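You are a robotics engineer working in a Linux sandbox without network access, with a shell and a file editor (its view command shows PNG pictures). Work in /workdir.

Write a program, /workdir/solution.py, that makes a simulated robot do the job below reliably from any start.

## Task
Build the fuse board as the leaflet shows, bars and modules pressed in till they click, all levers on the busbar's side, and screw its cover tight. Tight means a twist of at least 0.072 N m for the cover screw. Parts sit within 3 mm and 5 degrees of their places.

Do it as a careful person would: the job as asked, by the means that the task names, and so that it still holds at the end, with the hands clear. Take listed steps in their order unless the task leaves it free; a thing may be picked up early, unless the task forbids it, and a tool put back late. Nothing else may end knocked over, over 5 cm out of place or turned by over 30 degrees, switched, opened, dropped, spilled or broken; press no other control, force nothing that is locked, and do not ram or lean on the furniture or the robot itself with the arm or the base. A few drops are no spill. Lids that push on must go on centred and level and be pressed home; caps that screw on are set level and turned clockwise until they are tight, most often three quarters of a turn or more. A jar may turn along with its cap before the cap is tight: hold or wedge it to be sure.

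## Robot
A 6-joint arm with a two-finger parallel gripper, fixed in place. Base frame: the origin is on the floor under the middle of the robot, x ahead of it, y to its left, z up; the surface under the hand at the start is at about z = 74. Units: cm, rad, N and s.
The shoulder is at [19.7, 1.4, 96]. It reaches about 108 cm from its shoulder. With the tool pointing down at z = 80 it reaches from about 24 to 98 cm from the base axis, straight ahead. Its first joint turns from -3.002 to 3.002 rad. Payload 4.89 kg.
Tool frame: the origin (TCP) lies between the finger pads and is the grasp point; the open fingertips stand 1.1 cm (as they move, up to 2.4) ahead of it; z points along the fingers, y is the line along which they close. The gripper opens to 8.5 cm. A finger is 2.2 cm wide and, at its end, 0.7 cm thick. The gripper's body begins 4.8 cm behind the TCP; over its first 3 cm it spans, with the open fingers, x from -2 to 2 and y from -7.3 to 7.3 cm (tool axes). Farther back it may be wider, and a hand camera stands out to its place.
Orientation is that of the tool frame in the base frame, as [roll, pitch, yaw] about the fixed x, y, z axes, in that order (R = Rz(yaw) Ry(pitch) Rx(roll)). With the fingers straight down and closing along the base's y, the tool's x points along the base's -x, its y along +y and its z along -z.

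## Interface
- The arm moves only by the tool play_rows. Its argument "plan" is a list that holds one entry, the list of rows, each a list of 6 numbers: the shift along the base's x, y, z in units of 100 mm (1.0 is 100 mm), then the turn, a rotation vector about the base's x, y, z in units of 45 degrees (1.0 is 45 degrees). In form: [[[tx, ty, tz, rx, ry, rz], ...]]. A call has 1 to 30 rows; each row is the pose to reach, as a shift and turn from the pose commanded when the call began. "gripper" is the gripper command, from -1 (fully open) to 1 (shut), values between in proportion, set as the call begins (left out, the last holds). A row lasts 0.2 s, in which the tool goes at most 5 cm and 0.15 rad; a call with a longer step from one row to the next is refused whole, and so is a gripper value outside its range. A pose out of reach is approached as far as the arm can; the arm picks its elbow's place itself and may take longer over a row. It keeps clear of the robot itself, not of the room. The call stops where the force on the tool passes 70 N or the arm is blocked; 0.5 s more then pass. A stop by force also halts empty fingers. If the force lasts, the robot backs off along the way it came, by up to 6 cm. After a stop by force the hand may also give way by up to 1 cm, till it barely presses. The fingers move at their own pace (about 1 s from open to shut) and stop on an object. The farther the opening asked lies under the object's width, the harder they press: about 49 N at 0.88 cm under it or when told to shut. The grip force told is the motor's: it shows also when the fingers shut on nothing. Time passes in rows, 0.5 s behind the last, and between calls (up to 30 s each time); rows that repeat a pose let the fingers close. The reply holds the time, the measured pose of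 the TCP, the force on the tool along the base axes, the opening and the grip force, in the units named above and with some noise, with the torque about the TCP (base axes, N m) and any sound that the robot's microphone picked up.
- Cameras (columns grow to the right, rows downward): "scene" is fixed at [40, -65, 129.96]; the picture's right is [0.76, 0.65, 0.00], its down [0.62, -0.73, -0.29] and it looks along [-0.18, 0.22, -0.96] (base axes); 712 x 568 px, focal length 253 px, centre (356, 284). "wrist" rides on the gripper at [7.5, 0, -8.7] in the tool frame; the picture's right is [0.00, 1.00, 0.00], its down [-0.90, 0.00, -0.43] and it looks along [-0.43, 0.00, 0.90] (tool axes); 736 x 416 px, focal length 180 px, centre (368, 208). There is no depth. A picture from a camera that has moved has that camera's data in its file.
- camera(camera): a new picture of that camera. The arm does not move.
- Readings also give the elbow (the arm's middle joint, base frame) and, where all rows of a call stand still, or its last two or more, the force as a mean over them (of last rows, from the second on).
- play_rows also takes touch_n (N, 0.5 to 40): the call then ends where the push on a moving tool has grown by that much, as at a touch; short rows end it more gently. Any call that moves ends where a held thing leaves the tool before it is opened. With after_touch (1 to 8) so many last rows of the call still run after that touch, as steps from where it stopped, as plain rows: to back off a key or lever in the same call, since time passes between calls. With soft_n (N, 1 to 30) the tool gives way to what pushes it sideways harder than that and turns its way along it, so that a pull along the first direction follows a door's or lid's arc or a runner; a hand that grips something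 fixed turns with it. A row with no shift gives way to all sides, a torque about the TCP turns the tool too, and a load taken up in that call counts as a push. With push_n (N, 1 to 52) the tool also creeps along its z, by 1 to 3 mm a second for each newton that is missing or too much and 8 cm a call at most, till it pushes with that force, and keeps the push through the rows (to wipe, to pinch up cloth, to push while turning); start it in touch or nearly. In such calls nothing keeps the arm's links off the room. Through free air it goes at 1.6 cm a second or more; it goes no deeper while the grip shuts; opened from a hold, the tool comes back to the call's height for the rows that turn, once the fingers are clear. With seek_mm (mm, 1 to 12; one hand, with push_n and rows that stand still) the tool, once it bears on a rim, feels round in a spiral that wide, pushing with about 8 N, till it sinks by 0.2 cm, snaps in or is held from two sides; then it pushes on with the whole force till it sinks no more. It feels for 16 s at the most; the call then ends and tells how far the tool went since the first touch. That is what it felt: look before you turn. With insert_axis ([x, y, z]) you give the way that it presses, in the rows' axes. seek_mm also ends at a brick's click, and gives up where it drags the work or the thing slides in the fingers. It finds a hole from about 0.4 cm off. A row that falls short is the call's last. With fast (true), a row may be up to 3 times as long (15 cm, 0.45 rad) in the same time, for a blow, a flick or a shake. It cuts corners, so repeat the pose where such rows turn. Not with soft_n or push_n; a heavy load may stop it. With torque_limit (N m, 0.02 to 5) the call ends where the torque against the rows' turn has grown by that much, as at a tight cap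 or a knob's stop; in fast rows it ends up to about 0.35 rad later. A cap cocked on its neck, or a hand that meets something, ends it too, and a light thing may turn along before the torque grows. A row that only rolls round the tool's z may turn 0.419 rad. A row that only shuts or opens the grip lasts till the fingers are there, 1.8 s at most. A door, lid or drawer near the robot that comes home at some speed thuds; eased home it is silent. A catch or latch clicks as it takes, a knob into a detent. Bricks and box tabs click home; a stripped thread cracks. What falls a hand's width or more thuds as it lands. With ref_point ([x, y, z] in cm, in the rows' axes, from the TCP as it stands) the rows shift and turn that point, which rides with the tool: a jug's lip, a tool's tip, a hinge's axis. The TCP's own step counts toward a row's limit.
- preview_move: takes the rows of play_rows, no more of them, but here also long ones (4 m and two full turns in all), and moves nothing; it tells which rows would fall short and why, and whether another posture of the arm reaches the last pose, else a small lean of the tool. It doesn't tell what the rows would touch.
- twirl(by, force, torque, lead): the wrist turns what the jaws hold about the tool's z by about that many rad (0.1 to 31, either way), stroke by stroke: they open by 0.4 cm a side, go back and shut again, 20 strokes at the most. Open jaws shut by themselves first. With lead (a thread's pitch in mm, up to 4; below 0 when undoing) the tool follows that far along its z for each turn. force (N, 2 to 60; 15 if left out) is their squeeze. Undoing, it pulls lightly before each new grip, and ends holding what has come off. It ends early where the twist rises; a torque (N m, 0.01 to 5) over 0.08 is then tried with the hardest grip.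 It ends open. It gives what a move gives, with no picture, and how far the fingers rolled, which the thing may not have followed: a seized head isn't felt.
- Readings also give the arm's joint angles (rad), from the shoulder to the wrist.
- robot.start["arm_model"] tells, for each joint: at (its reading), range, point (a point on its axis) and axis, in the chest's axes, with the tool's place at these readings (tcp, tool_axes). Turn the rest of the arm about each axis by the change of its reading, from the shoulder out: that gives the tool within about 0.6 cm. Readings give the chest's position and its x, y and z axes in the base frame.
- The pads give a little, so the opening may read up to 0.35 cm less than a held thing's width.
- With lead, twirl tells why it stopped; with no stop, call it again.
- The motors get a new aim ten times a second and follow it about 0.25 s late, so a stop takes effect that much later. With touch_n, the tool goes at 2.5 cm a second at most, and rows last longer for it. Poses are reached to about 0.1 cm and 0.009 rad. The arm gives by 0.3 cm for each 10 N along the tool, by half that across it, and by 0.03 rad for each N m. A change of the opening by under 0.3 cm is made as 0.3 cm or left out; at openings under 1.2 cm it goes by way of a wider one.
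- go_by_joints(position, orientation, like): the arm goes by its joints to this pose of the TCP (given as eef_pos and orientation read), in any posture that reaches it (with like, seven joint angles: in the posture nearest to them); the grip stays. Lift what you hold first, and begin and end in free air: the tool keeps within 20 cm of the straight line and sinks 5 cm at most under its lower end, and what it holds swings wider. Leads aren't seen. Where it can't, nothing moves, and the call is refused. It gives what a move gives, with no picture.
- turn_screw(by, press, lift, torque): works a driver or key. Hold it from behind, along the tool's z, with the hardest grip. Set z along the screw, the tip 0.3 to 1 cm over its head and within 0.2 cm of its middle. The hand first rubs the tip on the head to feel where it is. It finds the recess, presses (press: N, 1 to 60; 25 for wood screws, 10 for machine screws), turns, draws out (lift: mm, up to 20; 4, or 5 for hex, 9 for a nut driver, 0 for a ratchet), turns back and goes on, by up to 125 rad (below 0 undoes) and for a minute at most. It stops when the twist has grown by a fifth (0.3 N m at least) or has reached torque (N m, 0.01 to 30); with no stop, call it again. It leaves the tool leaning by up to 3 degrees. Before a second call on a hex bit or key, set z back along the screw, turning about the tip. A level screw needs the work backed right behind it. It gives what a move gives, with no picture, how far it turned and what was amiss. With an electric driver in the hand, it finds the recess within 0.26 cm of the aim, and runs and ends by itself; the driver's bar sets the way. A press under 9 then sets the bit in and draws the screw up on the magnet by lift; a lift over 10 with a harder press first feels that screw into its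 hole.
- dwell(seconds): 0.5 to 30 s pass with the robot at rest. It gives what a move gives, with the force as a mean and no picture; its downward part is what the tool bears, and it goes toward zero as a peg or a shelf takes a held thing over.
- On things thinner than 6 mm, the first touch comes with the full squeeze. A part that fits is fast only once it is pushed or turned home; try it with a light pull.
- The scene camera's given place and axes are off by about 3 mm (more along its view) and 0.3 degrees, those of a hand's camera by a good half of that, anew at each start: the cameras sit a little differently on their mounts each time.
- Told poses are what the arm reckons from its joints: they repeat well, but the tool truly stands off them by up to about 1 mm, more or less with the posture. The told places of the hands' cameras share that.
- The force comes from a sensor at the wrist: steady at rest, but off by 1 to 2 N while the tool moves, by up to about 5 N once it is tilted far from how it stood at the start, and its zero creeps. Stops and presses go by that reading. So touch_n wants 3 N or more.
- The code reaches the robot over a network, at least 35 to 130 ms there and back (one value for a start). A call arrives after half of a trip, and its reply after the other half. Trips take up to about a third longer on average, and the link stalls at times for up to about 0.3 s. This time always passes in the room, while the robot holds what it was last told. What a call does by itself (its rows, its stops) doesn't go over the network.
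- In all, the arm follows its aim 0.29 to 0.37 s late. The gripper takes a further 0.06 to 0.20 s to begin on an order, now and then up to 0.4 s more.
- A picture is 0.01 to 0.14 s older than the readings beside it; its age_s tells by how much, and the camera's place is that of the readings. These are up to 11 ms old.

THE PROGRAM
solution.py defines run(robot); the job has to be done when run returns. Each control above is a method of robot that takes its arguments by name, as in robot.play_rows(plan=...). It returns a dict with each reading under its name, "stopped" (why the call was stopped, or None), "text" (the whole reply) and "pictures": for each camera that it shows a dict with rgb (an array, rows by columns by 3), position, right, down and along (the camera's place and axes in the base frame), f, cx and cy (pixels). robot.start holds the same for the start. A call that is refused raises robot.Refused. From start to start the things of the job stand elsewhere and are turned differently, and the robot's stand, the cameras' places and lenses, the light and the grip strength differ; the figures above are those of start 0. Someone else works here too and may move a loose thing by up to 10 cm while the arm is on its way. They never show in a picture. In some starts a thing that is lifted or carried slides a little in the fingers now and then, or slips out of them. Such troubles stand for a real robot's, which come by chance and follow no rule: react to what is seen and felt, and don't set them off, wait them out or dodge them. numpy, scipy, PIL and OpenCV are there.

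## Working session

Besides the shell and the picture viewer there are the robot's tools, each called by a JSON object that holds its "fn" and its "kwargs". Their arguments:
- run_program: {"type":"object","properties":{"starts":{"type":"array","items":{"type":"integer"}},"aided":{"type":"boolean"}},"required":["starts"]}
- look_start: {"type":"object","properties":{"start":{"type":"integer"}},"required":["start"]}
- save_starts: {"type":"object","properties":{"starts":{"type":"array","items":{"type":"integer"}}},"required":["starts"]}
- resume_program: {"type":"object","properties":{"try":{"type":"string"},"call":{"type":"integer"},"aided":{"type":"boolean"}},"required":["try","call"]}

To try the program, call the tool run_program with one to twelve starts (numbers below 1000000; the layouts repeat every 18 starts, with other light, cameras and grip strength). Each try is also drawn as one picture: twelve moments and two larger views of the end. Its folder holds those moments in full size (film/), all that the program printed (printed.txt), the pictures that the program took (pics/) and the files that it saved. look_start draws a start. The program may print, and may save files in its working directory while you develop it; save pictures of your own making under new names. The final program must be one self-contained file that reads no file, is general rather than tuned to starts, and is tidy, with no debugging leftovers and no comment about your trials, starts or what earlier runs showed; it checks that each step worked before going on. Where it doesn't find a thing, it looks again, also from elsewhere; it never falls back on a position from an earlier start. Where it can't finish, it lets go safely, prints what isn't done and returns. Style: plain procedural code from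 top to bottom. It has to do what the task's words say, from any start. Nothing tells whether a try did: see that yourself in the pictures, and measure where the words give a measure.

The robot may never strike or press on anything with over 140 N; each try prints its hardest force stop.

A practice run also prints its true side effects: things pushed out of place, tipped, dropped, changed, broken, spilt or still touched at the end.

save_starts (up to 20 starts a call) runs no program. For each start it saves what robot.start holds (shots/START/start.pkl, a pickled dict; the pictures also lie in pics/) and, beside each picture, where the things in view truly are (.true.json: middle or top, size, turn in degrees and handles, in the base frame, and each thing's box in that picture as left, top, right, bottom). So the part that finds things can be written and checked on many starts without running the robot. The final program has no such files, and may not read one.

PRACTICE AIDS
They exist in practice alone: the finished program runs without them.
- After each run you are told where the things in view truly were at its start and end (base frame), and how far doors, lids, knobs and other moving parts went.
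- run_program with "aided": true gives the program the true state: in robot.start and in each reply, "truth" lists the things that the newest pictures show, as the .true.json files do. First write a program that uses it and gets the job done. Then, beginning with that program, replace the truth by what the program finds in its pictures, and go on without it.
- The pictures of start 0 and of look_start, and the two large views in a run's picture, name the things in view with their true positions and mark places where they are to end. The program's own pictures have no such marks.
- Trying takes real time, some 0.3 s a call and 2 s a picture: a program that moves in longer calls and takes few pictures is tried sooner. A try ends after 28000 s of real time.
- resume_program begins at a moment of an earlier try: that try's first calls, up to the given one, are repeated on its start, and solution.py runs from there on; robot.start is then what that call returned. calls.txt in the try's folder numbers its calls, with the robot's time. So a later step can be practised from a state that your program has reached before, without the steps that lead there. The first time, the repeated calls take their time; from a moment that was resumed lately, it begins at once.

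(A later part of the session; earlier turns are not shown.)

View /workdir/v/a.png

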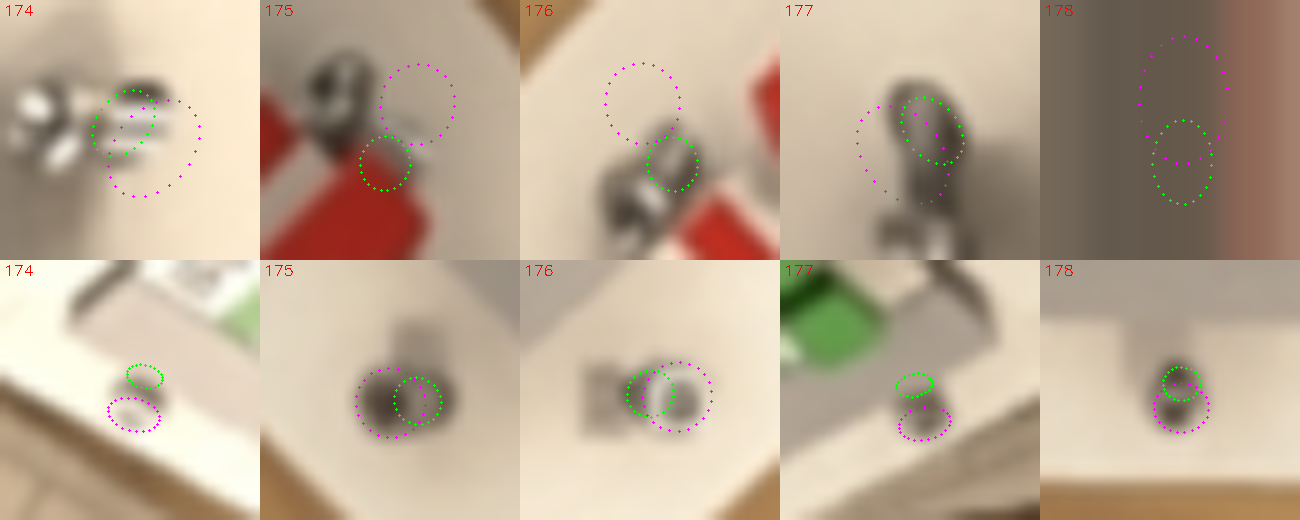

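```bash
cd /workdir && sed -n 1,204p src/ee_stray.py | grep -v '^$' | sed -n '1,62p;128,175p'; grep -c "seat TROUBLE the screw slipped" runs/05[56]*/log.txt | cut -d: -f2 | tr '\n' ' '; grep -c "seat TROUBLE the screw slipped" runs/04*/log.txt | cut -d: -f2 | tr '\n' ' '
```

```text
# ---------------------------------------------------------------- finding things that have fallen
QUARTER_TURNS = Rotation.create_group("O").as_matrix()
SIGHT_LINES = np.array([unit(v) for v in np.indices((8, 8, 8)).reshape(3, -1).T - 3.5 if abs(v).max() > 3])
LOOKS_LIKE = {PALE: [PLAIN], STEEL: [PLAIN, STEEL], DULL: [PLAIN, STEEL], BRASS: [BRASS, WOOD, YELLOW, PLAIN], ORANGE: [ORANGE, RED]}
TONES = np.float32([[1, 0, 0.33], [-1, -1, 0.33], [0, 1, 0.33]])
def skin_of(kind, count=120):
    """Points on a thing's faces and on its edges, and how much each counts when the thing is seen along each of the sight lines."""
    rounded, dice = kind in (SCREW, DRIVER), world.dice
    boxes = kind.bulk if rounded else kind.boxes[kind.boxes[:, 3:6].min(1) > 0.05]
    areas = np.repeat(boxes[:, 3:6].prod(1, keepdims=True) / boxes[:, 3:6], 2)
    faces = dice.choice(len(areas), 30 * count, p=areas / areas.sum())
    normals = AXES[faces // 2 % 3] * (faces % 2 * 2 - 1)[:, None]
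    points = boxes[faces // 6, :3] + boxes[faces // 6, 3:6] * np.where(normals, normals, dice.uniform(-1, 1, normals.shape))
    bare = ~(abs((points + 0.01 * normals)[:, None] - boxes[:, :3]) < boxes[:, 3:6]).all(2).any(1)
    apart = np.linalg.norm(np.maximum(abs(points[:, None] - kind.boxes[:, :3]) - kind.boxes[:, 3:6] - 0.01, 0), axis=2)
    colours = kind.colours[::-1][apart[:, ::-1].argmin(1)]
    chance = bare / np.sqrt(np.bincount(colours)[colours])
    on, along = dice.choice(len(points), count, False, chance / chance.sum()), dice.permutation(len(kind.points))[:count]
    points, normals = np.vstack([points[on], kind.points[along]]), normals[on]
    shown = np.array([np.isinf(first_hit(points, np.tile(sight, (len(points), 1)), boxes, -0.03)[0]) for sight in SIGHT_LINES])
    if rounded:
        shown[:, count:] = True
        points[:, :2] *= abs(points[:, :2]).max(1, keepdims=True) / np.linalg.norm(points[:, :2], axis=1, keepdims=True)
    counts = shown * np.c_[np.maximum(SIGHT_LINES @ normals.T, 0) * 4, np.full((len(SIGHT_LINES), len(along)), count / len(along) / (1 + rounded))]
    return Record(kind=kind, points=np.float32(points - kind.middle), colours=colours[on], axes=kind.ways[along].argmax(1), counts=np.float32(counts / count))
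def depth_in(view, others):
    """For each pixel, how far off the bench and the known things are, and whether it is the bare bench that should show."""
    rows, columns = view.weight.shape
    eye, ways = eye_of(view)[:3, 3], rays(view, np.arange(0.5, columns, 2), np.arange(0.5, rows, 2)[:, None])
    depth, low = (eye[2] - world.bench) / np.maximum(-ways[..., 2], 0.01), arm.base[:2] - 150
    bare = sample(cv2.erode(footprints([world.outline], low, (300, 300), 1.0), None), (eye + depth[..., None] * ways)[..., :2] - low)
    for box in np.vstack([others, view.robot]):
        corners = apply(inverse(eye_of(view)), corners_of(box[None])[0])
        if corners[:, 2].max() > 1:
            pixels = (view.f * corners[:, :2] / np.maximum(corners[:, 2:], 0.5) + view.centre) / 2
            (left, top), (right, bottom) = np.int32(np.clip([pixels.min(0), pixels.max(0) + 2], 0, depth.shape[::-1]))
            part = np.s_[top:bottom, left:right]
            far = first_hit(eye, ways[part].reshape(-1, 3), box[None])[0].reshape(depth[part].shape)
            depth[part] = np.minimum(depth[part], far)
            bare[part] &= np.isinf(far)
    depth, bare = (cv2.resize(image, (columns, rows), interpolation=cv2.INTER_NEAREST) for image in (np.float32(depth), cv2.erode(bare, None)))
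    return np.pad(np.where(view.weight > 0, depth, -np.inf)[1:-1, 1:-1], 1, constant_values=-np.inf), bare
def edges_in(tones):
    """The strength of the edges in a picture, for each of eight directions."""
    across, down = (cv2.Sobel(tones, -1, *way) / 8 for way in ((1, 0), (0, 1)))
    xx, yy, xy = ((a * b).sum(2) for a, b in ((across, across), (down, down), (across, down)))
    strength, slant = np.sqrt(xx + yy), np.arctan2(2 * xy, xx - yy) / 2 + np.pi / 2
    return [strength * ramp(np.cos(2 * (slant - k * np.pi / 8)), 0.5, 0.85) for k in range(8)]
def clues_in(view, others, before=None):
    """What a view shows that isn't one of the known things, as areas and as edges. On the bare bench that is all but wood;
    elsewhere it is what has changed since an earlier view of the case, where a soft shadow counts for little."""
    depth, bare = depth_in(view, others)
    tones = np.log(cv2.GaussianBlur(view.rgb, (0, 0), 0.6) + 12) @ TONES
    news, edges = np.where(bare, view.shades[NOT_WOOD] / np.float32(255), bool(before)), edges_in(tones)
    if before:
        lens = np.array([[view.f, 0, view.centre[0]], [0, view.f, view.centre[1]], [0, 0, 1]])
        now, then = (lens @ (inverse(eye_of(v)) @ raised(T, 5))[:3, [0, 1, 3]] for v, T in ((view, world.case.pose), (before, before.case)))
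        old = cv2.warpPerspective(before.rgb, now @ np.linalg.inv(then), bare.shape[::-1], borderMode=cv2.BORDER_REPLICATE)
        old = np.log(cv2.GaussianBlur(old * np.median((view.rgb + 1) / (old + 1)), (0, 0), 0.6) + 12) @ TONES
        more, less = tones - cv2.dilate(old, None), cv2.erode(old, None) - tones
        edges = [edge - cv2.dilate(known, None) for edge, known in zip(edges, edges_in(old))]
        change = np.maximum.reduce([ramp(np.maximum(more, less)[..., :2].max(2), 0.05, 0.2), ramp(more[..., 2], 0.03, 0.15), ramp(less[..., 2], 0.08, 0.8)])
    """The pose between two corners, turned any way, that suits the clues best, and its score.
    Many poses are bettered by ever smaller random steps; some start from straight under the guess."""
    dice, skin, views = world.dice, skin_of(kind), [clue.view for clue in clues]
    filled = filled_cells(others, low - (kind.radius, kind.radius, 0.6), high + kind.radius)
    turns, places = Rotation.random(8000, random_state=dice).as_matrix(), likely_places(kind, clues, low, high, 8000)
    turns[:2000], places[:2000, :2] = guess[:3, :3], apply(guess, kind.middle)[:2] + dice.normal(0, 0.7, (2000, 2))
    places[:2000, 2] = dice.uniform(low[2], high[2], 2000)
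    for count, rounds, size, blur in ((8000, 2, 1.0, 5), (2500, 8, 0.8, 4), (700, 25, 0.5, 3), (250, 50, 0.3, 2), (80, 60, 0.15, 1)):
        for clue in clues:
            cast_votes(clue, skin, blur)
        turns = rolled(kind, turns)
        scores = merit(skin, turns, places, clues, filled)
        best = np.argsort(-scores)[:count]
        turns, places, scores = turns[best], places[best], scores[best]
        if count < 1000:
            turns[-72:], places[-72:], scores[-72:] = np.tile(turns[0] @ QUARTER_TURNS, (3, 1, 1)), places[0], -np.inf
        for _ in range(rounds):
            steps = dice.normal(0, size, (count, 6)) * dice.random((count, 1)) * (dice.random((count, 6)) < 0.6)
            new_turns = rolled(kind, turns @ rotation_matrix(steps[:, 3:] * min(0.7, 4 / kind.radius)))
            new_places = np.clip(places + 0.3 * min(kind.radius, 6) * (turns @ steps[:, :3, None])[..., 0], low, high)
            new_scores = merit(skin, new_turns, new_places, clues, filled)
            better = new_scores > scores
            turns[better], places[better], scores[better] = new_turns[better], new_places[better], new_scores[better]
    rated, tried = [], []
    for k in np.argsort(-scores):
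        T = pose(turns[k], places[k]) @ pose(place=-kind.middle)
        if len(tried) < 8 and all(degrees_between(T, S) > 5 or distance(T, S) > 0.4 for S in tried):
            tried.append(T)
            T, share = (T, 0.5) if kind in (SCREW, DRIVER) else fit(kind, T, views, others, np.eye(6), (3.5, 2.5, 1.5, 1.5))
            rated.append((merit(skin, T[None, :3, :3], apply(T, [kind.middle]), clues, filled)[0], share, T))
    score, share, T = max(rated, key=lambda r: r[0] + r[1])
    return right_way_up(T, views, others) if kind is ENTRY else T, score * share
def views_round(place, away=30):
    """Views of a place from four sides."""
    views = [look_from(vantage(place, away + more, lean, side, roll + turn) @ shift(away / 10)
                       for lean in (20, 10) for more in (0, 5) for turn in (0, 40, -40))
             for side, roll in ((45, 45), (-135, 45), (135, -45), (-45, -45))]
    return [view for view in views if view]
def picture_case():
    """Keeps views of the case as it is now, to tell later what has fallen into it."""
    set_opening(FULL_OPENING)
    views = views_round(world.case.pose[:3, 3])
    if not refit_case(views):
        locate(world.case)
        views = views_round(world.case.pose[:3, 3])
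    for view in views:
        view.case = world.case.pose
    world.album = views
0 0 0 0 0 0 0 1 0 0 0 1 0 1 0 0 1 0 0 0 0 1 0 0 0 0 0 0 0 0 0 0 0 0 0 0 0 0 0 0 0 0 0 0 0 0 0 0 0 0 0 0 1 0 0 0 0 0 0 0 0 0 1 0 0 0 0 0 1 1 0 0 
```

```bash
cd /workdir && wc -l src/*.py && cat src/c_parts.py
```

```text
   144 src/a_head.py
   192 src/b_arm.py
   115 src/c_parts.py
   334 src/d_vision.py
   281 src/e_world.py
   301 src/ee_stray.py
   244 src/f_plan.py
   218 src/g_moves.py
   190 src/h_fit.py
   168 src/i_screw.py
    54 src/z_run.py
  2241 total


# ---------------------------------------------------------------- the parts

WOOD, ORANGE, RED, YELLOW, GREEN, BLUE, PALE, DARK, STEEL, DULL, BRASS, HOLE, PLAIN, NOT_WOOD, WARMTH, UNSEEN = range(16)


def block(colour, x, y, z):
    """A coloured box. Each extent is a half size or a pair of bounds."""
    return colour, np.transpose([(-s, s) if np.isscalar(s) else sorted(s) for s in (x, y, z)])


def decal(colour, x, y, z):
    return block(colour, x, y, (z - 0.04, z + 0.002))


def around(middle, half):
    return middle - half, middle + half


def mirrored(axis, *blocks):
    return list(blocks) + [(colour, np.sort(bounds * (1 - 2 * AXES[axis]), 0)) for colour, bounds in blocks]


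def edges_of(colours, bounds, spacing):
    """Points along the edges that show, and the direction of the edge at each."""
    points, ways = [], []
    for low, high in bounds:
        for a, b, c in ((0, 1, 2), (1, 2, 0), (2, 0, 1)):
            if high[a] - low[a] < 0.25:
                continue
            count = max(1, int((high[a] - low[a]) / spacing))
            along = low[a] + (np.arange(count) + 0.5) / count * (high[a] - low[a])
            for u in (low[b], high[b]):
                for v in (low[c], high[c]):
                    on = along[:, None] * AXES[a] + u * AXES[b] + v * AXES[c]
                    probes = on[:, None, None] + 0.03 * np.array([[i * AXES[b] + j * AXES[c]] for i in (-1, 1) for j in (-1, 1)])
                    inside = ((probes > bounds[:, 0]) & (probes < bounds[:, 1])).all(3)
                    paint = np.where(inside.any(2), colours[::-1][inside[:, :, ::-1].argmax(2)], -1)
                    filled, ordered = (paint >= 0).sum(1), np.sort(paint, 1)
                    shows = (filled % 2 == 1) | ((filled == 2) & (ordered[:, 2] != ordered[:, 3]))
                    points.append(on[shows])
                    ways.append(np.tile(AXES[a], (shows.sum(), 1)))
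    return np.vstack(points), np.vstack(ways)


def kind_of(name, blocks, rests, grain=0.25):
    """A kind of thing: how it looks, the room that it takes, and the ways in which it can rest on the bench."""
    colours, bounds = np.array([b[0] for b in blocks]), np.array([b[1] for b in blocks])
    boxes, shown = solids(bounds), colours != UNSEEN
    bulk = boxes[boxes[:, 3:6].min(1) > 0.05]
    middle = (bounds.min((0, 1)) + bounds.max((0, 1))) / 2
    rests = [shift(*-apply(T, middle)[:2], T[2, 3] or -lowest(moved(T, bulk))) @ pose(T[:3, :3]) for T in rests]
    points, ways = edges_of(colours[shown], bounds[shown], 1.2 * grain)
    return Record(name=name, blocks=blocks, boxes=boxes[shown], colours=colours[shown], bulk=bulk, points=points, ways=ways,
                           middle=middle, radius=np.linalg.norm(bounds.max((0, 1)) - middle), rests=rests, grain=grain, grasps=[])


def module(name, half, colour):
    return kind_of(name, [block(PALE, half, 4.09, (0.48, 4.68)), block(PALE, half, 2.22, (4.68, 7.0)),
                          *mirrored(1, block(PALE, half, (1.82, 4.09), (0, 0.48))),
                          block(colour, half - 0.21, (-1.5, -0.42), (7.0, 7.75)), decal(colour, half - 0.1, (0.2, 0.9), 7.0)],
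                   [UPRIGHT, spin(1, 90), spin(1, -90)])


def bar(name, colour):
    """From above, the body shows too little beside the brass for its colour to be seen."""
    heads = [decal(PLAIN, around(0.885 * (k - 3.5), 0.26), 0.26, 2.44) for k in range(8)]
    return kind_of(name, [block(colour, 4.0, 0.6, (0, 1.5)), decal(BRASS, 4.0, 0.6, 1.5), block(BRASS, 3.7, 0.45, (1.5, 2.4)), *heads],
                   [UPRIGHT, spin(0, 90)])


def trough(colour, x, y, half):
    return ([block(colour, around(x, half + 0.22), around(y + s * 0.8, 0.11), (1.6, 3.7)) for s in (-1, 1)]
            + [block(colour, around(x + s * (half + 0.11), 0.11), around(y, 0.69), (1.6, 3.7)) for s in (-1, 1)]
            + [block(colour, around(x, half), around(y, 0.69), (1.6, 3.25))])


UPRIGHT = np.eye(4)
MARKS = [(GREEN, -7.2, 0.7), (GREEN, -5.4, 0.7), (BLUE, -3.6, 0.7), (BLUE, -1.8, 0.7),
         (ORANGE, 0, 0.7), (ORANGE, 1.8, 0.7), (YELLOW, 4.5, 1.6), (RED, 8.1, 1.6)]
CASE = kind_of("case", [
    block(WOOD, 15, 11.2, (0, 1.3)), block(PALE, 13, 10, (1.3, 1.6)), block(PALE, 13, (-10, -9.73), (1.6, 7.4)),
    block(PALE, 13, (9.73, 10), (1.6, 4.4)), block(PALE, 4.2, (9.73, 10), (4.4, 7.4)), block(PALE, 10, 1.7, (1.6, 3.04)),
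    *mirrored(0, block(PALE, (12.73, 13), 9.73, (1.6, 7.4)), block(PALE, (7.8, 13), (9.73, 10), (4.4, 7.4)),
              block(PALE, (10, 10.57), 1.9, (1.6, 4.55)), block(UNSEEN, around(11.7, 0.5), 0.5, (1.6, 7.4))),
    *trough(GREEN, -5.6, 6.6, 4.1), *trough(BLUE, 5.6, 6.6, 4.1), *trough(PALE, -1.8, -6.42, 7.59),
    *[decal(colour, around(x, half), 1.2, 3.04) for colour, x, half in MARKS]], [UPRIGHT], 0.5)
COVER = kind_of("cover", [
    *mirrored(1, block(PALE, 13.42, (2.42, 10.4), (0.8, 1.1)), block(PALE, 10, (2.43, 3.31), (1.1, 2.6)),
              block(PALE, 13.42, (10.15, 10.4), (0, 0.8))),
    *mirrored(0, block(PALE, (10.09, 13.42), 2.42, (0.8, 1.1)), block(PALE, (13.17, 13.42), 10.15, (0, 0.8))),
    decal(YELLOW, 10.05, (-9.32, -6.81), 1.1)], [UPRIGHT], 0.5)
BUSBAR = kind_of("busbar", [
    block(DARK, 7.5, 0.6, (0, 1.6)), block(ORANGE, 7.2, 0.25, (1.6, 1.9)), block(UNSEEN, 7.5, 0.6, (1.6, 2.6)),
    *[block(ORANGE, around(1.8 * k - 6.3, 0.27), 0.25, (1.9, 2.6)) for k in range(8)]], [UPRIGHT, spin(0, 90), spin(1, 90)])
ENTRY = kind_of("cable entry", [*mirrored(1, block(DARK, 2.3, (0.22, 0.69), (0, 3.4))), block(DARK, 1.71, 0.22, (0.4, 3.4))],
                [UPRIGHT, spin(0, 90)])
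BLANK = kind_of("blanking module", [block(PALE, 0.88, 2.22, (0.48, 6.95)), *mirrored(1, block(PLAIN, 0.88, (1.82, 2.22), (0, 0.48)))],
                [UPRIGHT, spin(1, 90)])
EARTH_BAR, NEUTRAL_BAR = bar("earth bar", GREEN), bar("neutral bar", BLUE)
MAIN_SWITCH, LEAKAGE_SWITCH = module("main switch", 1.78, RED), module("earth leakage switch", 1.78, YELLOW)
ORANGE_BREAKER, BLUE_BREAKER, GREEN_BREAKER = (module(name + " lever breaker", 0.88, colour)
                                               for name, colour in (("orange", ORANGE), ("blue", BLUE), ("green", GREEN)))
SCREW = kind_of("screw", [block(STEEL, 0.02, 0.4, 0.155), block(DULL, 0.02, 0.2, (-1.355, -0.155)),
                          block(UNSEEN, 0.4, 0.4, 0.155), block(UNSEEN, 0.2, 0.2, (-1.355, -0.155))],
                [shift(z=0.42) @ spin(1, 80.5)], 0.15)
DRIVER = kind_of("screwdriver", [
    block(STEEL, 0.02, 0.25, (0, 10.2)), block(YELLOW, 0.02, 1.3, (10.2, 12.7)), block(DARK, 0.02, 1.55, (12.7, 19.2)),
    block(YELLOW, 0.02, 1.4, (19.2, 20.7)), block(UNSEEN, 0.25, 0.25, (0, 10.2)), block(UNSEEN, 1.6, 1.6, (10.2, 20.7))],
    [shift(z=0.535) @ spin(1, 86.9)], 0.32)
SCREW_STAND = kind_of("screw stand", [block(WOOD, 3.7, 1.7, (0, 1.2)), *mirrored(0, decal(HOLE, around(2, 0.25), 0.25, 1.2))], [UPRIGHT])
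LEAFLET = kind_of("leaflet", [block(PALE, 21, (0, 33), (-0.4, 0))], [spin(0, 60)], 1.0)
LEAFLET_FOOT = solids([(-21.5, 0, -0.2), (21.5, 20, 0.2)], spin(0, -60))
LEAFLET.bulk = np.vstack([LEAFLET.bulk, LEAFLET_FOOT])
```

```bash
cd /workdir && cat src/d_vision.py
```

```text
# ---------------------------------------------------------------- seeing

HUES = [(24, 28, 39, 43), (8, 13, 25, 29), (-30, -15, 8, 13), (39, 44, 75, 90), (75, 95, 150, 170), (190, 205, 240, 260)]
WOOD_TINT = np.float32([1.21, 1.0, 0.74])
ON_BENCH = np.eye(6)[[0, 1, 5]]
SCATTER = (0.7549, 0.5698)


def ramp(values, zero, one):
    return np.clip((values - zero) / (one - zero), 0, 1)


def rays(view, u, v):
    """The directions in which a view's pixels look."""
    ahead = np.stack(np.broadcast_arrays((u - view.centre[0]) / view.f, (v - view.centre[1]) / view.f, 1.0), -1)
    return ahead @ eye_of(view)[:3, :3].T


def eye_of(view):
    return view.told @ world.mount[view.camera]


def project(view, points):
    seen = apply(inverse(eye_of(view)), points)
    return view.f * seen[..., :2] / np.maximum(seen[..., 2:], 0.01) + view.centre


def sample(image, pixels, how=cv2.INTER_LINEAR):
    pixels = np.float32(pixels).reshape(len(pixels), -1, 2)
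    return cv2.remap(image, pixels, None, how)


def note_tint(view):
    """Notes the colour of the bench's wood in a view: it is the warmest of the colours that fill much of the picture."""
    pixels = view.rgb[(view.weight > 0.2 * view.weight.max()) & (view.rgb.min(2) > 20) & (view.rgb.max(2) < 245)]
    if len(pixels) > 0.02 * view.weight.size and len(world.tints[view.camera]) < 12:
        warmth = np.log(pixels[:, 0] / pixels[:, 2])
        usual = np.percentile(warmth, 92)
        for _ in range(3):
            wood = abs(warmth - usual) < 0.12
            usual = np.median(warmth[wood])
        world.tints[view.camera].append(np.median(pixels[wood] / pixels[wood, 1:2], 0))


def balance(view):
    """Gains that take the camera's colour cast out."""
    return WOOD_TINT / np.median(world.tints[view.camera] or [WOOD_TINT], 0)


def shades_of(view):
    """How much each pixel looks like each of the colours. In a glare, orange takes on the hue of wood."""
    rgb = view.rgb * (1 + (balance(view) - 1) * ramp(view.rgb[..., 1:2], 255, 235))
    hue, strength, _ = cv2.split(cv2.cvtColor(rgb, cv2.COLOR_RGB2HSV))
    hue[hue > 300] -= 360
    coloured = ramp(strength + 0.07 * (abs(hue - 30) > 20), 0.2, 0.33)
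    shades = [coloured * ramp(hue, a, b) * ramp(hue, d, c) for a, b, c, d in HUES]
    glare = ramp(view.rgb[..., 0], 244, 252)
    shades[ORANGE] = np.maximum(shades[ORANGE], glare * shades[WOOD] * ramp(cv2.blur(glare * shades[WOOD], (41, 41)), 0.4, 0.2))
    wood, warmth = shades[WOOD] * ramp(strength, 0.56, 0.48), rgb[..., 0] - rgb[..., 2]

    def against_wood(image, width):
        usual = (image * wood * view.weight).sum() / ((wood * view.weight).sum() + 1e-6) + 0.01
        return image * (cv2.blur(wood, (width, width)) + 0.01) / (cv2.blur(image * wood, (width, width)) + 0.01 * usual)

    light = against_wood(rgb.mean(2), 61)
    pale = (1 - coloured) * ramp(light, 0.55, 0.9)
    dark = np.maximum((1 - coloured) * ramp(light, 1.05, 0.75), ramp(light, 0.55, 0.35) * ramp(strength, 0.55, 0.38))
    steel = ramp(against_wood(warmth, 21), 0.85, 0.5) * ramp(against_wood(strength, 21), 0.97, 0.8)
    dull = steel * ramp(cv2.erode(against_wood(rgb.mean(2), 21), None), 1.08, 0.95)
    brass = ramp(hue, 28, 34) * ramp(hue, 65, 55) * ramp(strength, 0.4, 0.52)
    hole = ramp(light / (cv2.erode(light, cv2.circle(np.zeros((9, 9), np.uint8), (4, 4), 4, 1)) + 0.01), 0.95, 0.7)
    off_hue = np.maximum(32 - hue, hue - 32 - 20 * glare * ramp(strength, 0.56, 0.48))
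    not_wood = 1 - ramp(strength, 0.17, 0.27) * ramp(off_hue, 14, 9) * ramp(np.maximum(light, strength), 0.28, 0.38)
    shades += [pale, dark, steel, dull, brass, hole, np.maximum(1 - coloured, dark), not_wood, shades[WOOD] * ramp(warmth, 0, 150)]
    return [np.uint8(255 * shade) for shade in shades]


def weights_in(view, boxes):
    """A weight for each pixel by how sharply it sees from above; it is 0 where the boxes are in the way."""
    rows, columns = view.rgb.shape[:2]
    ways = rays(view, np.arange(1.5, columns, 4), np.arange(1.5, rows, 4)[:, None])
    free = np.isinf(first_hit(view.told[:3, 3], ways.reshape(-1, 3), boxes)[0]).reshape(ways.shape[:2])
    steep = np.maximum(-ways[..., 2], 0) / np.linalg.norm(ways, axis=2)
    return cv2.resize(np.float32(free * steep ** 6 * (view.f / max(view.told[2, 3] - world.bench, 20)) ** 2 / 30), (columns, rows))


def view_of(camera, picture):
    """A picture with its camera's pose, its colours, and the weights of its pixels."""
    told = pose(np.column_stack([picture["right"], picture["down"], picture["along"]]), picture["position"])
    robot = np.vstack([moved(arm.at, hand(arm.opening)), arm_outline(arm.at) if camera == "scene" else NO_BOXES])
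    view = Record(camera=camera, tool=arm.aim, told=told, f=picture["f"], centre=np.array([picture["cx"], picture["cy"]]) - 0.5,
                           rgb=cv2.GaussianBlur(np.float32(picture["rgb"]), (0, 0), 0.6),
                           robot=robot[np.linalg.norm(robot[:, :3] - told[:3, 3], axis=1) > 2.5])
    view.weight = weights_in(view, np.vstack([view.robot, moved(arm.at, arm.load)]))
    note_tint(view)
    view.shades = shades_of(view)
    return view


def plan_view(views, colour, corner, size, grain, least=1e-4):
    """A map of one colour in the level plane through the corner, blended from the views. It fades where they have less than the least weight."""
    total, weights = np.zeros(size[::-1], np.float32), least
    for view in views:
        lens = np.array([[view.f, 0, view.centre[0]], [0, view.f, view.centre[1]], [0, 0, 1]])
        warp = lens @ (inverse(eye_of(view)) @ pose(grain * AXES, corner))[:3, [0, 1, 3]]
        shade, weight = (cv2.warpPerspective(image, warp, size, flags=cv2.WARP_INVERSE_MAP | cv2.INTER_LINEAR)
                         for image in (view.shades[colour], view.weight))
        total += shade * weight
        weights += weight
    return total / weights / 255


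def footprints(shapes, low, size, grain):
    """A map from the corner low on, with 1 under each set of points."""
    marks = np.zeros(size[::-1], np.uint8)
    for points in shapes:
        cv2.fillConvexPoly(marks, cv2.convexHull(np.int32(np.round((points[:, :2] - low) / grain))), 1)
    return marks


def pattern(kind, rest):
    """The thing seen from above: evenly scattered points with their colours, in groups; the last group rings it and should differ."""
    boxes, step = moved(rest, kind.boxes), kind.grain / 2
    ring = max(3, round(0.42 / step) * (kind is SCREW))
    line_up = np.arange(-kind.radius - (ring + 3) * step, kind.radius + (ring + 3) * step, step)
    starts = np.stack(np.broadcast_arrays(line_up, line_up[:, None], 50.0), -1) + apply(rest, kind.middle)
    drop, index = first_hit(starts.reshape(-1, 3), np.tile(-UP, (starts.size // 3, 1)), boxes)
    empty = (np.isinf(drop) | (kind.colours[index] == WOOD)).reshape(starts.shape[:2])
    away, nearest = distance_transform_edt(empty, return_indices=True)
    colours = kind.colours[index].reshape(empty.shape)[tuple(nearest)]
    starts[..., 2] -= drop.reshape(empty.shape)[tuple(nearest)]
    groups = []
    for colour in np.unique(kind.colours):
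        depth = distance_transform_edt(~empty & (colours == colour))
        if depth.max() > 1:
            groups.append(depth >= min(np.percentile(depth[depth > 0], 75), 2))
    colours[empty & np.isin(colours, (BRASS, STEEL, DULL, DARK))] = NOT_WOOD if kind is SCREW else PLAIN
    groups = [np.c_[starts[group], colours[group]] for group in groups + [(away >= ring) & (away <= ring + 1)]]
    return [group[np.argsort(group[:, :2] @ SCATTER / step % 1)[:40]] for group in groups]


def agreement(kind, means):
    """One score from the mean shade of each group of a pattern. A screw is told from an edge by the bare wood all round it."""
    return np.prod([mean + 0.03 for mean in means[:-1]], 0) ** (1 / (len(means) - 1)) * (1 - means[-1]) ** (4 if kind is SCREW else 1)


def search(kind, rest, views, low, high, count, others):
    """The poses between two corners of the bench where the thing's pattern suits the views best."""
    grain, groups, maps, tall = kind.grain, pattern(kind, rest), {}, others[:, 2] > world.bench + 8
    views = [Record(**vars(view) | {"weight": weights_in(view, others[tall]) * (view.weight > 0)}) for view in views]
    edge = int(kind.radius / grain) + 6
    columns, rows = np.int32((high - low) / grain)
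    for group in groups:
        group[:, 2] = np.round(group[:, 2] / grain) * grain
        for height, colour in set(map(tuple, group[:, 2:])) - set(maps):
            maps[height, colour] = plan_view(views, int(colour), np.r_[low - edge * grain, world.bench + height],
                                             (columns + 2 * edge, rows + 2 * edge), grain, 1e-4 if kind is LEAFLET else 0.05)
    free = cv2.dilate(footprints([world.outline], low, (columns, rows), grain), None, iterations=int((kind is not SCREW) / grain))
    free &= ~footprints(corners_of(others[~tall]), low, (columns, rows), grain)
    found = []
    for half_turn in (0, 180):
        best, best_yaw = np.zeros((2, rows, columns), np.float32)
        for yaw in range(half_turn, half_turn + 180, 5):
            means = []
            for group in groups:
                cells = np.int32(np.round(apply(spin(2, yaw), group[:, :3]) / grain)) + edge
                total = np.zeros_like(best)
                for (i, j, _), key in zip(cells, group[:, 2:]):
                    total += maps[tuple(key)][j:j + rows, i:i + columns]
                means.append(total / len(group))
            score = agreement(kind, means) * free
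            best_yaw[score > best] = yaw
            best = np.maximum(best, score)
        for j, i in np.argwhere((best >= cv2.dilate(best, np.ones((9, 9)))) & (best > 0.15)):
            found.append((best[j, i], shift(*(low + grain * np.array([i, j])), world.bench) @ spin(2, best_yaw[j, i]) @ rest))
    return [T for _, T in sorted(found, key=lambda f: -f[0])[:count]]


def in_sight(view, points, boxes):
    """Which points lie in the picture, hidden neither by the robot nor by the boxes."""
    eye, pixels = eye_of(view)[:3, 3], project(view, points)
    seen = ((pixels > 6) & (pixels < 2 * view.centre - 6)).all(1)
    if seen.any():
        ways, middle = eye - points[seen], points[seen].mean(0)
        share = np.clip((boxes[:, :3] - middle) @ (eye - middle) / np.sum((eye - middle) ** 2), 0, 1)
        aside = np.linalg.norm(boxes[:, :3] - middle - share[:, None] * (eye - middle), axis=1)
        near = aside < np.linalg.norm(boxes[:, 3:6], axis=1) + np.linalg.norm(points[seen] - middle, axis=1).max()
        seen[seen] = first_hit(points[seen], ways, np.vstack([view.robot, boxes[near]]), -0.025)[0] > 1
    return seen


def edge_profiles(kind, T, views, others, reach):
    """For each edge point in sight, the contrast across the edge in quarter pixels,
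    and how fast the point moves that way with a twist of the thing and with one of the camera."""
    points, ways, middle = apply(T, kind.points), kind.ways @ T[:3, :3].T, apply(T, kind.middle)
    steps, boxes = np.arange(-reach - 0.5, reach + 0.6, 0.25), np.vstack([moved(T, kind.boxes), others])
    contrasts, rates = [np.zeros((0, len(steps) - 4))], [np.zeros((0, 12))]
    for view in views:
        along, eye = project(view, points + 0.01 * ways) - project(view, points), eye_of(view)
        seen = in_sight(view, points, boxes) & (np.linalg.norm(along, axis=1) > 0.016)
        if not seen.any():
            continue
        at, along = points[seen], along[seen] / np.linalg.norm(along[seen], axis=1)[:, None]
        pixels, across = project(view, at), along[:, ::-1] * (-1, 1)
        strip = sum(sample(view.rgb, (pixels + k * along)[:, None] + across[:, None] * steps[:, None], cv2.INTER_CUBIC) for k in (-1, 0, 1))
        contrasts.append(np.linalg.norm(strip[:, 4:] - strip[:, :-4], axis=2) / (strip.mean((1, 2)) + 60)[:, None])
        rate = np.stack([((project(view, at + 0.001 * way) - pixels) * across).sum(1) / 0.001 for way in AXES], 1)
        rates.append(np.c_[rate, np.cross(at - middle, rate), -rate @ eye[:3, :3], np.cross(rate, at - eye[:3, 3]) @ eye[:3, :3]])
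    return np.vstack(contrasts), np.vstack(rates)


def nearest_edges(contrast, reach):
    """How many pixels off the likeliest edge lies in each profile, and how clear it is."""
    steps = np.linspace(-reach, reach, contrast.shape[1])[1:-1]
    peaks = (contrast[:, 1:-1] >= contrast[:, :-2]) & (contrast[:, 1:-1] > contrast[:, 2:])
    peak = (peaks * np.sqrt(contrast[:, 1:-1]) * np.exp(-0.5 * (steps / (0.6 * reach)) ** 2)).argmax(1)
    before, top, after = (contrast[np.arange(len(peak)), peak + k] for k in range(3))
    return steps[peak] + 0.125 * (before - after) / np.minimum(before - 2 * top + after, -1e-4), peaks.any(1) * ramp(top, 0.03, 0.2)


def robust_solution(A, miss, weight, scale, doubt):
    """Least squares that gives way to outliers; doubt is how far each unknown may be expected to be off."""
    x = np.zeros(A.shape[1])
    for width in (3, 2, 1, 1, 1):
        trust = weight ** 2 / (1 + ((miss - A @ x) / (width * scale)) ** 2) / (4 * scale) ** 2
        x = np.linalg.solve(A.T @ (A * trust[:, None]) + np.diag(1 / doubt ** 2), A.T @ (trust * miss))
    return x


def twisted(T, twist, about=np.zeros(3)):
    return pose(rotation_matrix(twist[3:]), about + twist[:3]) @ pose(place=-about) @ T


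def align(kind, T, views, others, slack, freedom=ON_BENCH):
    """Tries all small moves of a pose, up to slack in each of three ways, and takes the one that meets the most edges."""
    sizes = np.where(freedom[:, 3:].any(1), slack / kind.radius * 1.5, slack)
    twists = (np.indices((11, 11, 11)).reshape(3, -1).T / 5 - 1) * sizes @ freedom
    contrast, rates = edge_profiles(kind, T, views, others, 20)
    if not len(contrast):
        return T
    keep = slice(None, None, 1 + len(contrast) // 1000)
    blur = 4 * np.clip(0.12 * slack * np.median(np.linalg.norm(rates[:, :3], axis=1)), 0.3, 2)
    ridges = gaussian_filter1d(np.sqrt(np.minimum(contrast[keep], 0.5)), blur, axis=1)
    cells = np.clip(np.int32(4 * (rates[keep, :6] @ twists.T + 20) + 0.5), 0, ridges.shape[1] - 1)
    return twisted(T, twists[np.take_along_axis(ridges, cells, 1).sum(0).argmax()], apply(T, kind.middle))


def fit(kind, T, views, others=NO_BOXES, freedom=ON_BENCH, reaches=(2.5, 1.5, 1.5), mount=False):
    """Moves a pose, by the twists allowed, till the thing's edges lie on those in the views. Also gives the share that do."""
    doubt = np.r_[np.where(freedom[:, 3:].any(1), 0.1, 0.5), [0.2] * 3, [0.004] * 3]
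    for reach in reaches:
        contrast, rates = edge_profiles(kind, T, views, others, reach)
        miss, weight = nearest_edges(contrast, reach)
        A = np.c_[rates[:, :6] @ freedom.T, rates[:, 6:] * mount]
        x = robust_solution(A, miss, weight, 0.15 * reach, doubt)
        T = twisted(T, x[:-6] @ freedom, apply(T, kind.middle))
        world.mount["wrist"] = world.mount["wrist"] @ twisted(np.eye(4), x[-6:])
    return T, (np.sqrt(weight) * (abs(miss - A @ x) < 0.6)).sum() / (len(miss) + 5)


def repeats(kind, T):
    """Whether the thing, seen from above, has a row of like edges along its length."""
    return abs(T[2, 0]) < 0.5 if kind is BUSBAR else kind in (EARTH_BAR, NEUTRAL_BAR) and T[2, 2] > 0.5


def best_along(kind, T, view, others):
    """Of the fits along a bar's length, gives the one that suits the view best: by its edges, its pattern, and its blocks as flat colours."""
    reach = 4.5 if kind is BUSBAR else 3.0
    margin = (reach + 0.3, 0.1, 0.1)
    window = project(view, corners_of(solids([kind.points.min(0) - margin, kind.points.max(0) + margin], T))[0])
    rows, columns = np.nonzero(footprints([window], 0, view.weight.shape[::-1], 1) & (view.weight > 0))
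    rows, columns = rows[::1 + len(rows) // 2500], columns[::1 + len(rows) // 2500]
    red, green, blue = np.log(view.rgb[rows, columns].T + 15)

    def explained(S):
        far, index = first_hit(eye_of(view)[:3, 3], rays(view, columns, rows), moved(S, kind.boxes))
        labels = np.where(np.isinf(far), 0, index + 1)
        return sum((np.bincount(labels, tone) ** 2 / np.maximum(np.bincount(labels), 1)).sum() for tone in (red - green, blue - green, green / 3))

    fits = [fit(kind, T @ shift(x), [view], others) for x in np.arange(-reach, reach + 0.1, 0.3)]
    return max(fits, key=lambda f: explained(f[0]) + 50 * f[1] * likeness(kind, f[0], [view], others))[0]


def right_way_up(T, views, others):
    """A cable entry's pose, or the same upside down, whichever has its two pale spots where the views show them: nearer to its top."""
    angles = np.arange(0, 2 * np.pi, 0.3)
    rim, ways = (np.stack([np.cos(a), 0 * a, np.sin(a)], 1) for a in (angles, angles + np.pi / 2))
    spots = Record(points=np.vstack([0.75 * rim + (x, y, 1.9) for x in (-1, 1) for y in (-0.69, 0.69)]), ways=np.tile(ways, (4, 1)),
                   boxes=ENTRY.boxes, middle=ENTRY.middle)
    return max((T, T @ shift(z=3.4) @ spin(1, 180)), key=lambda S: edge_profiles(spots, S, views, others, 1)[0].max(1).sum())


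def register(kind, starts, views, others, slack):
    """The best fit within about slack of any of these poses, and the share of its edges that the views bear out."""
    return max((fit(kind, S, views, others) for T in starts for S in (T, align(kind, T, views, others, slack))), key=lambda f: f[1])


def screw_in(view, place, others):
    """The pose of a screw that lies near a place, from its outline against the wood; None if no outline there is a screw's.
    Unlike a smear of paint, a screw has a dull shank; unlike the bench's edge, it has wood all round."""
    low, grain, fits = place[:2] - 3.6, 0.04, []
    steel, dull = (plan_view([view], colour, np.r_[low, world.bench + 0.33], (180, 180), grain) for colour in (STEEL, DULL))
    for yaw in range(0, 360, 4):
        x, y = np.moveaxis((np.indices((61, 61)).T - 30) * grain @ spin(2, yaw)[:2, :2], -1, 0)
        off = np.minimum(0.36 * (np.hypot((x - 0.5) / 0.34, y / 0.42) - 1), np.maximum(abs(x + 0.2) - 0.56, abs(y) - 0.23))
        inside = ramp(off, 0.04, -0.04)
        parts = inside, inside * (x < 0.1), (1 - inside) * ramp(off, 0.24, 0.16), ramp(off, 0.12, 0.2) * ramp(off, 0.44, 0.36)
        inside, shank, ring, beyond = (part / part.sum() for part in parts)
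        scores = cv2.filter2D(steel, -1, inside - ring / 2 - 1.5 * beyond) + cv2.filter2D(dull, -1, (shank - ring) / 2)
        _, score, _, cell = cv2.minMaxLoc(scores[30:-30, 30:-30])
        fits.append((score, low + grain * np.add(cell, 30), yaw))
    for score, middle, yaw in sorted(fits, key=lambda f: -f[0]):
        clear = np.isinf(first_hit(np.r_[middle, world.bench], UP[None], others[others[:, 2] < world.bench + 8], 0.5)[0][0])
        if score > 0.88 and clear and cv2.pointPolygonTest(world.outline, tuple(middle), False) > 0:
            return shift(*middle, world.bench) @ spin(2, yaw) @ shift(-world.screw_shift) @ SCREW.rests[0]
    return None


def likeness(kind, T, views, others=NO_BOXES):
    """How well the colours in the views bear out that the thing is at T."""
    groups = pattern(kind, pose(T[:3, :3]))
    members = np.concatenate([[k] * len(group) for k, group in enumerate(groups)]).astype(int)
    points, colours = np.vstack(groups)[:, :3] + T[:3, 3], np.int32(np.vstack(groups)[:, 3])
    shade, weights = np.zeros((2, len(points)))
    for view in views:
        pixels = project(view, points)
        weight = sample(view.weight, pixels)[:, 0] * in_sight(view, points + 0.05 * UP, np.vstack([moved(T, kind.boxes), others]))
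        for colour in set(colours):
            shade += (colours == colour) * weight * sample(view.shades[colour], pixels)[:, 0] / 255
        weights += weight
    shade, weights = (np.bincount(members, values, len(groups)) for values in (shade, weights))
    return agreement(kind, shade / (weights + 1e-6))
```

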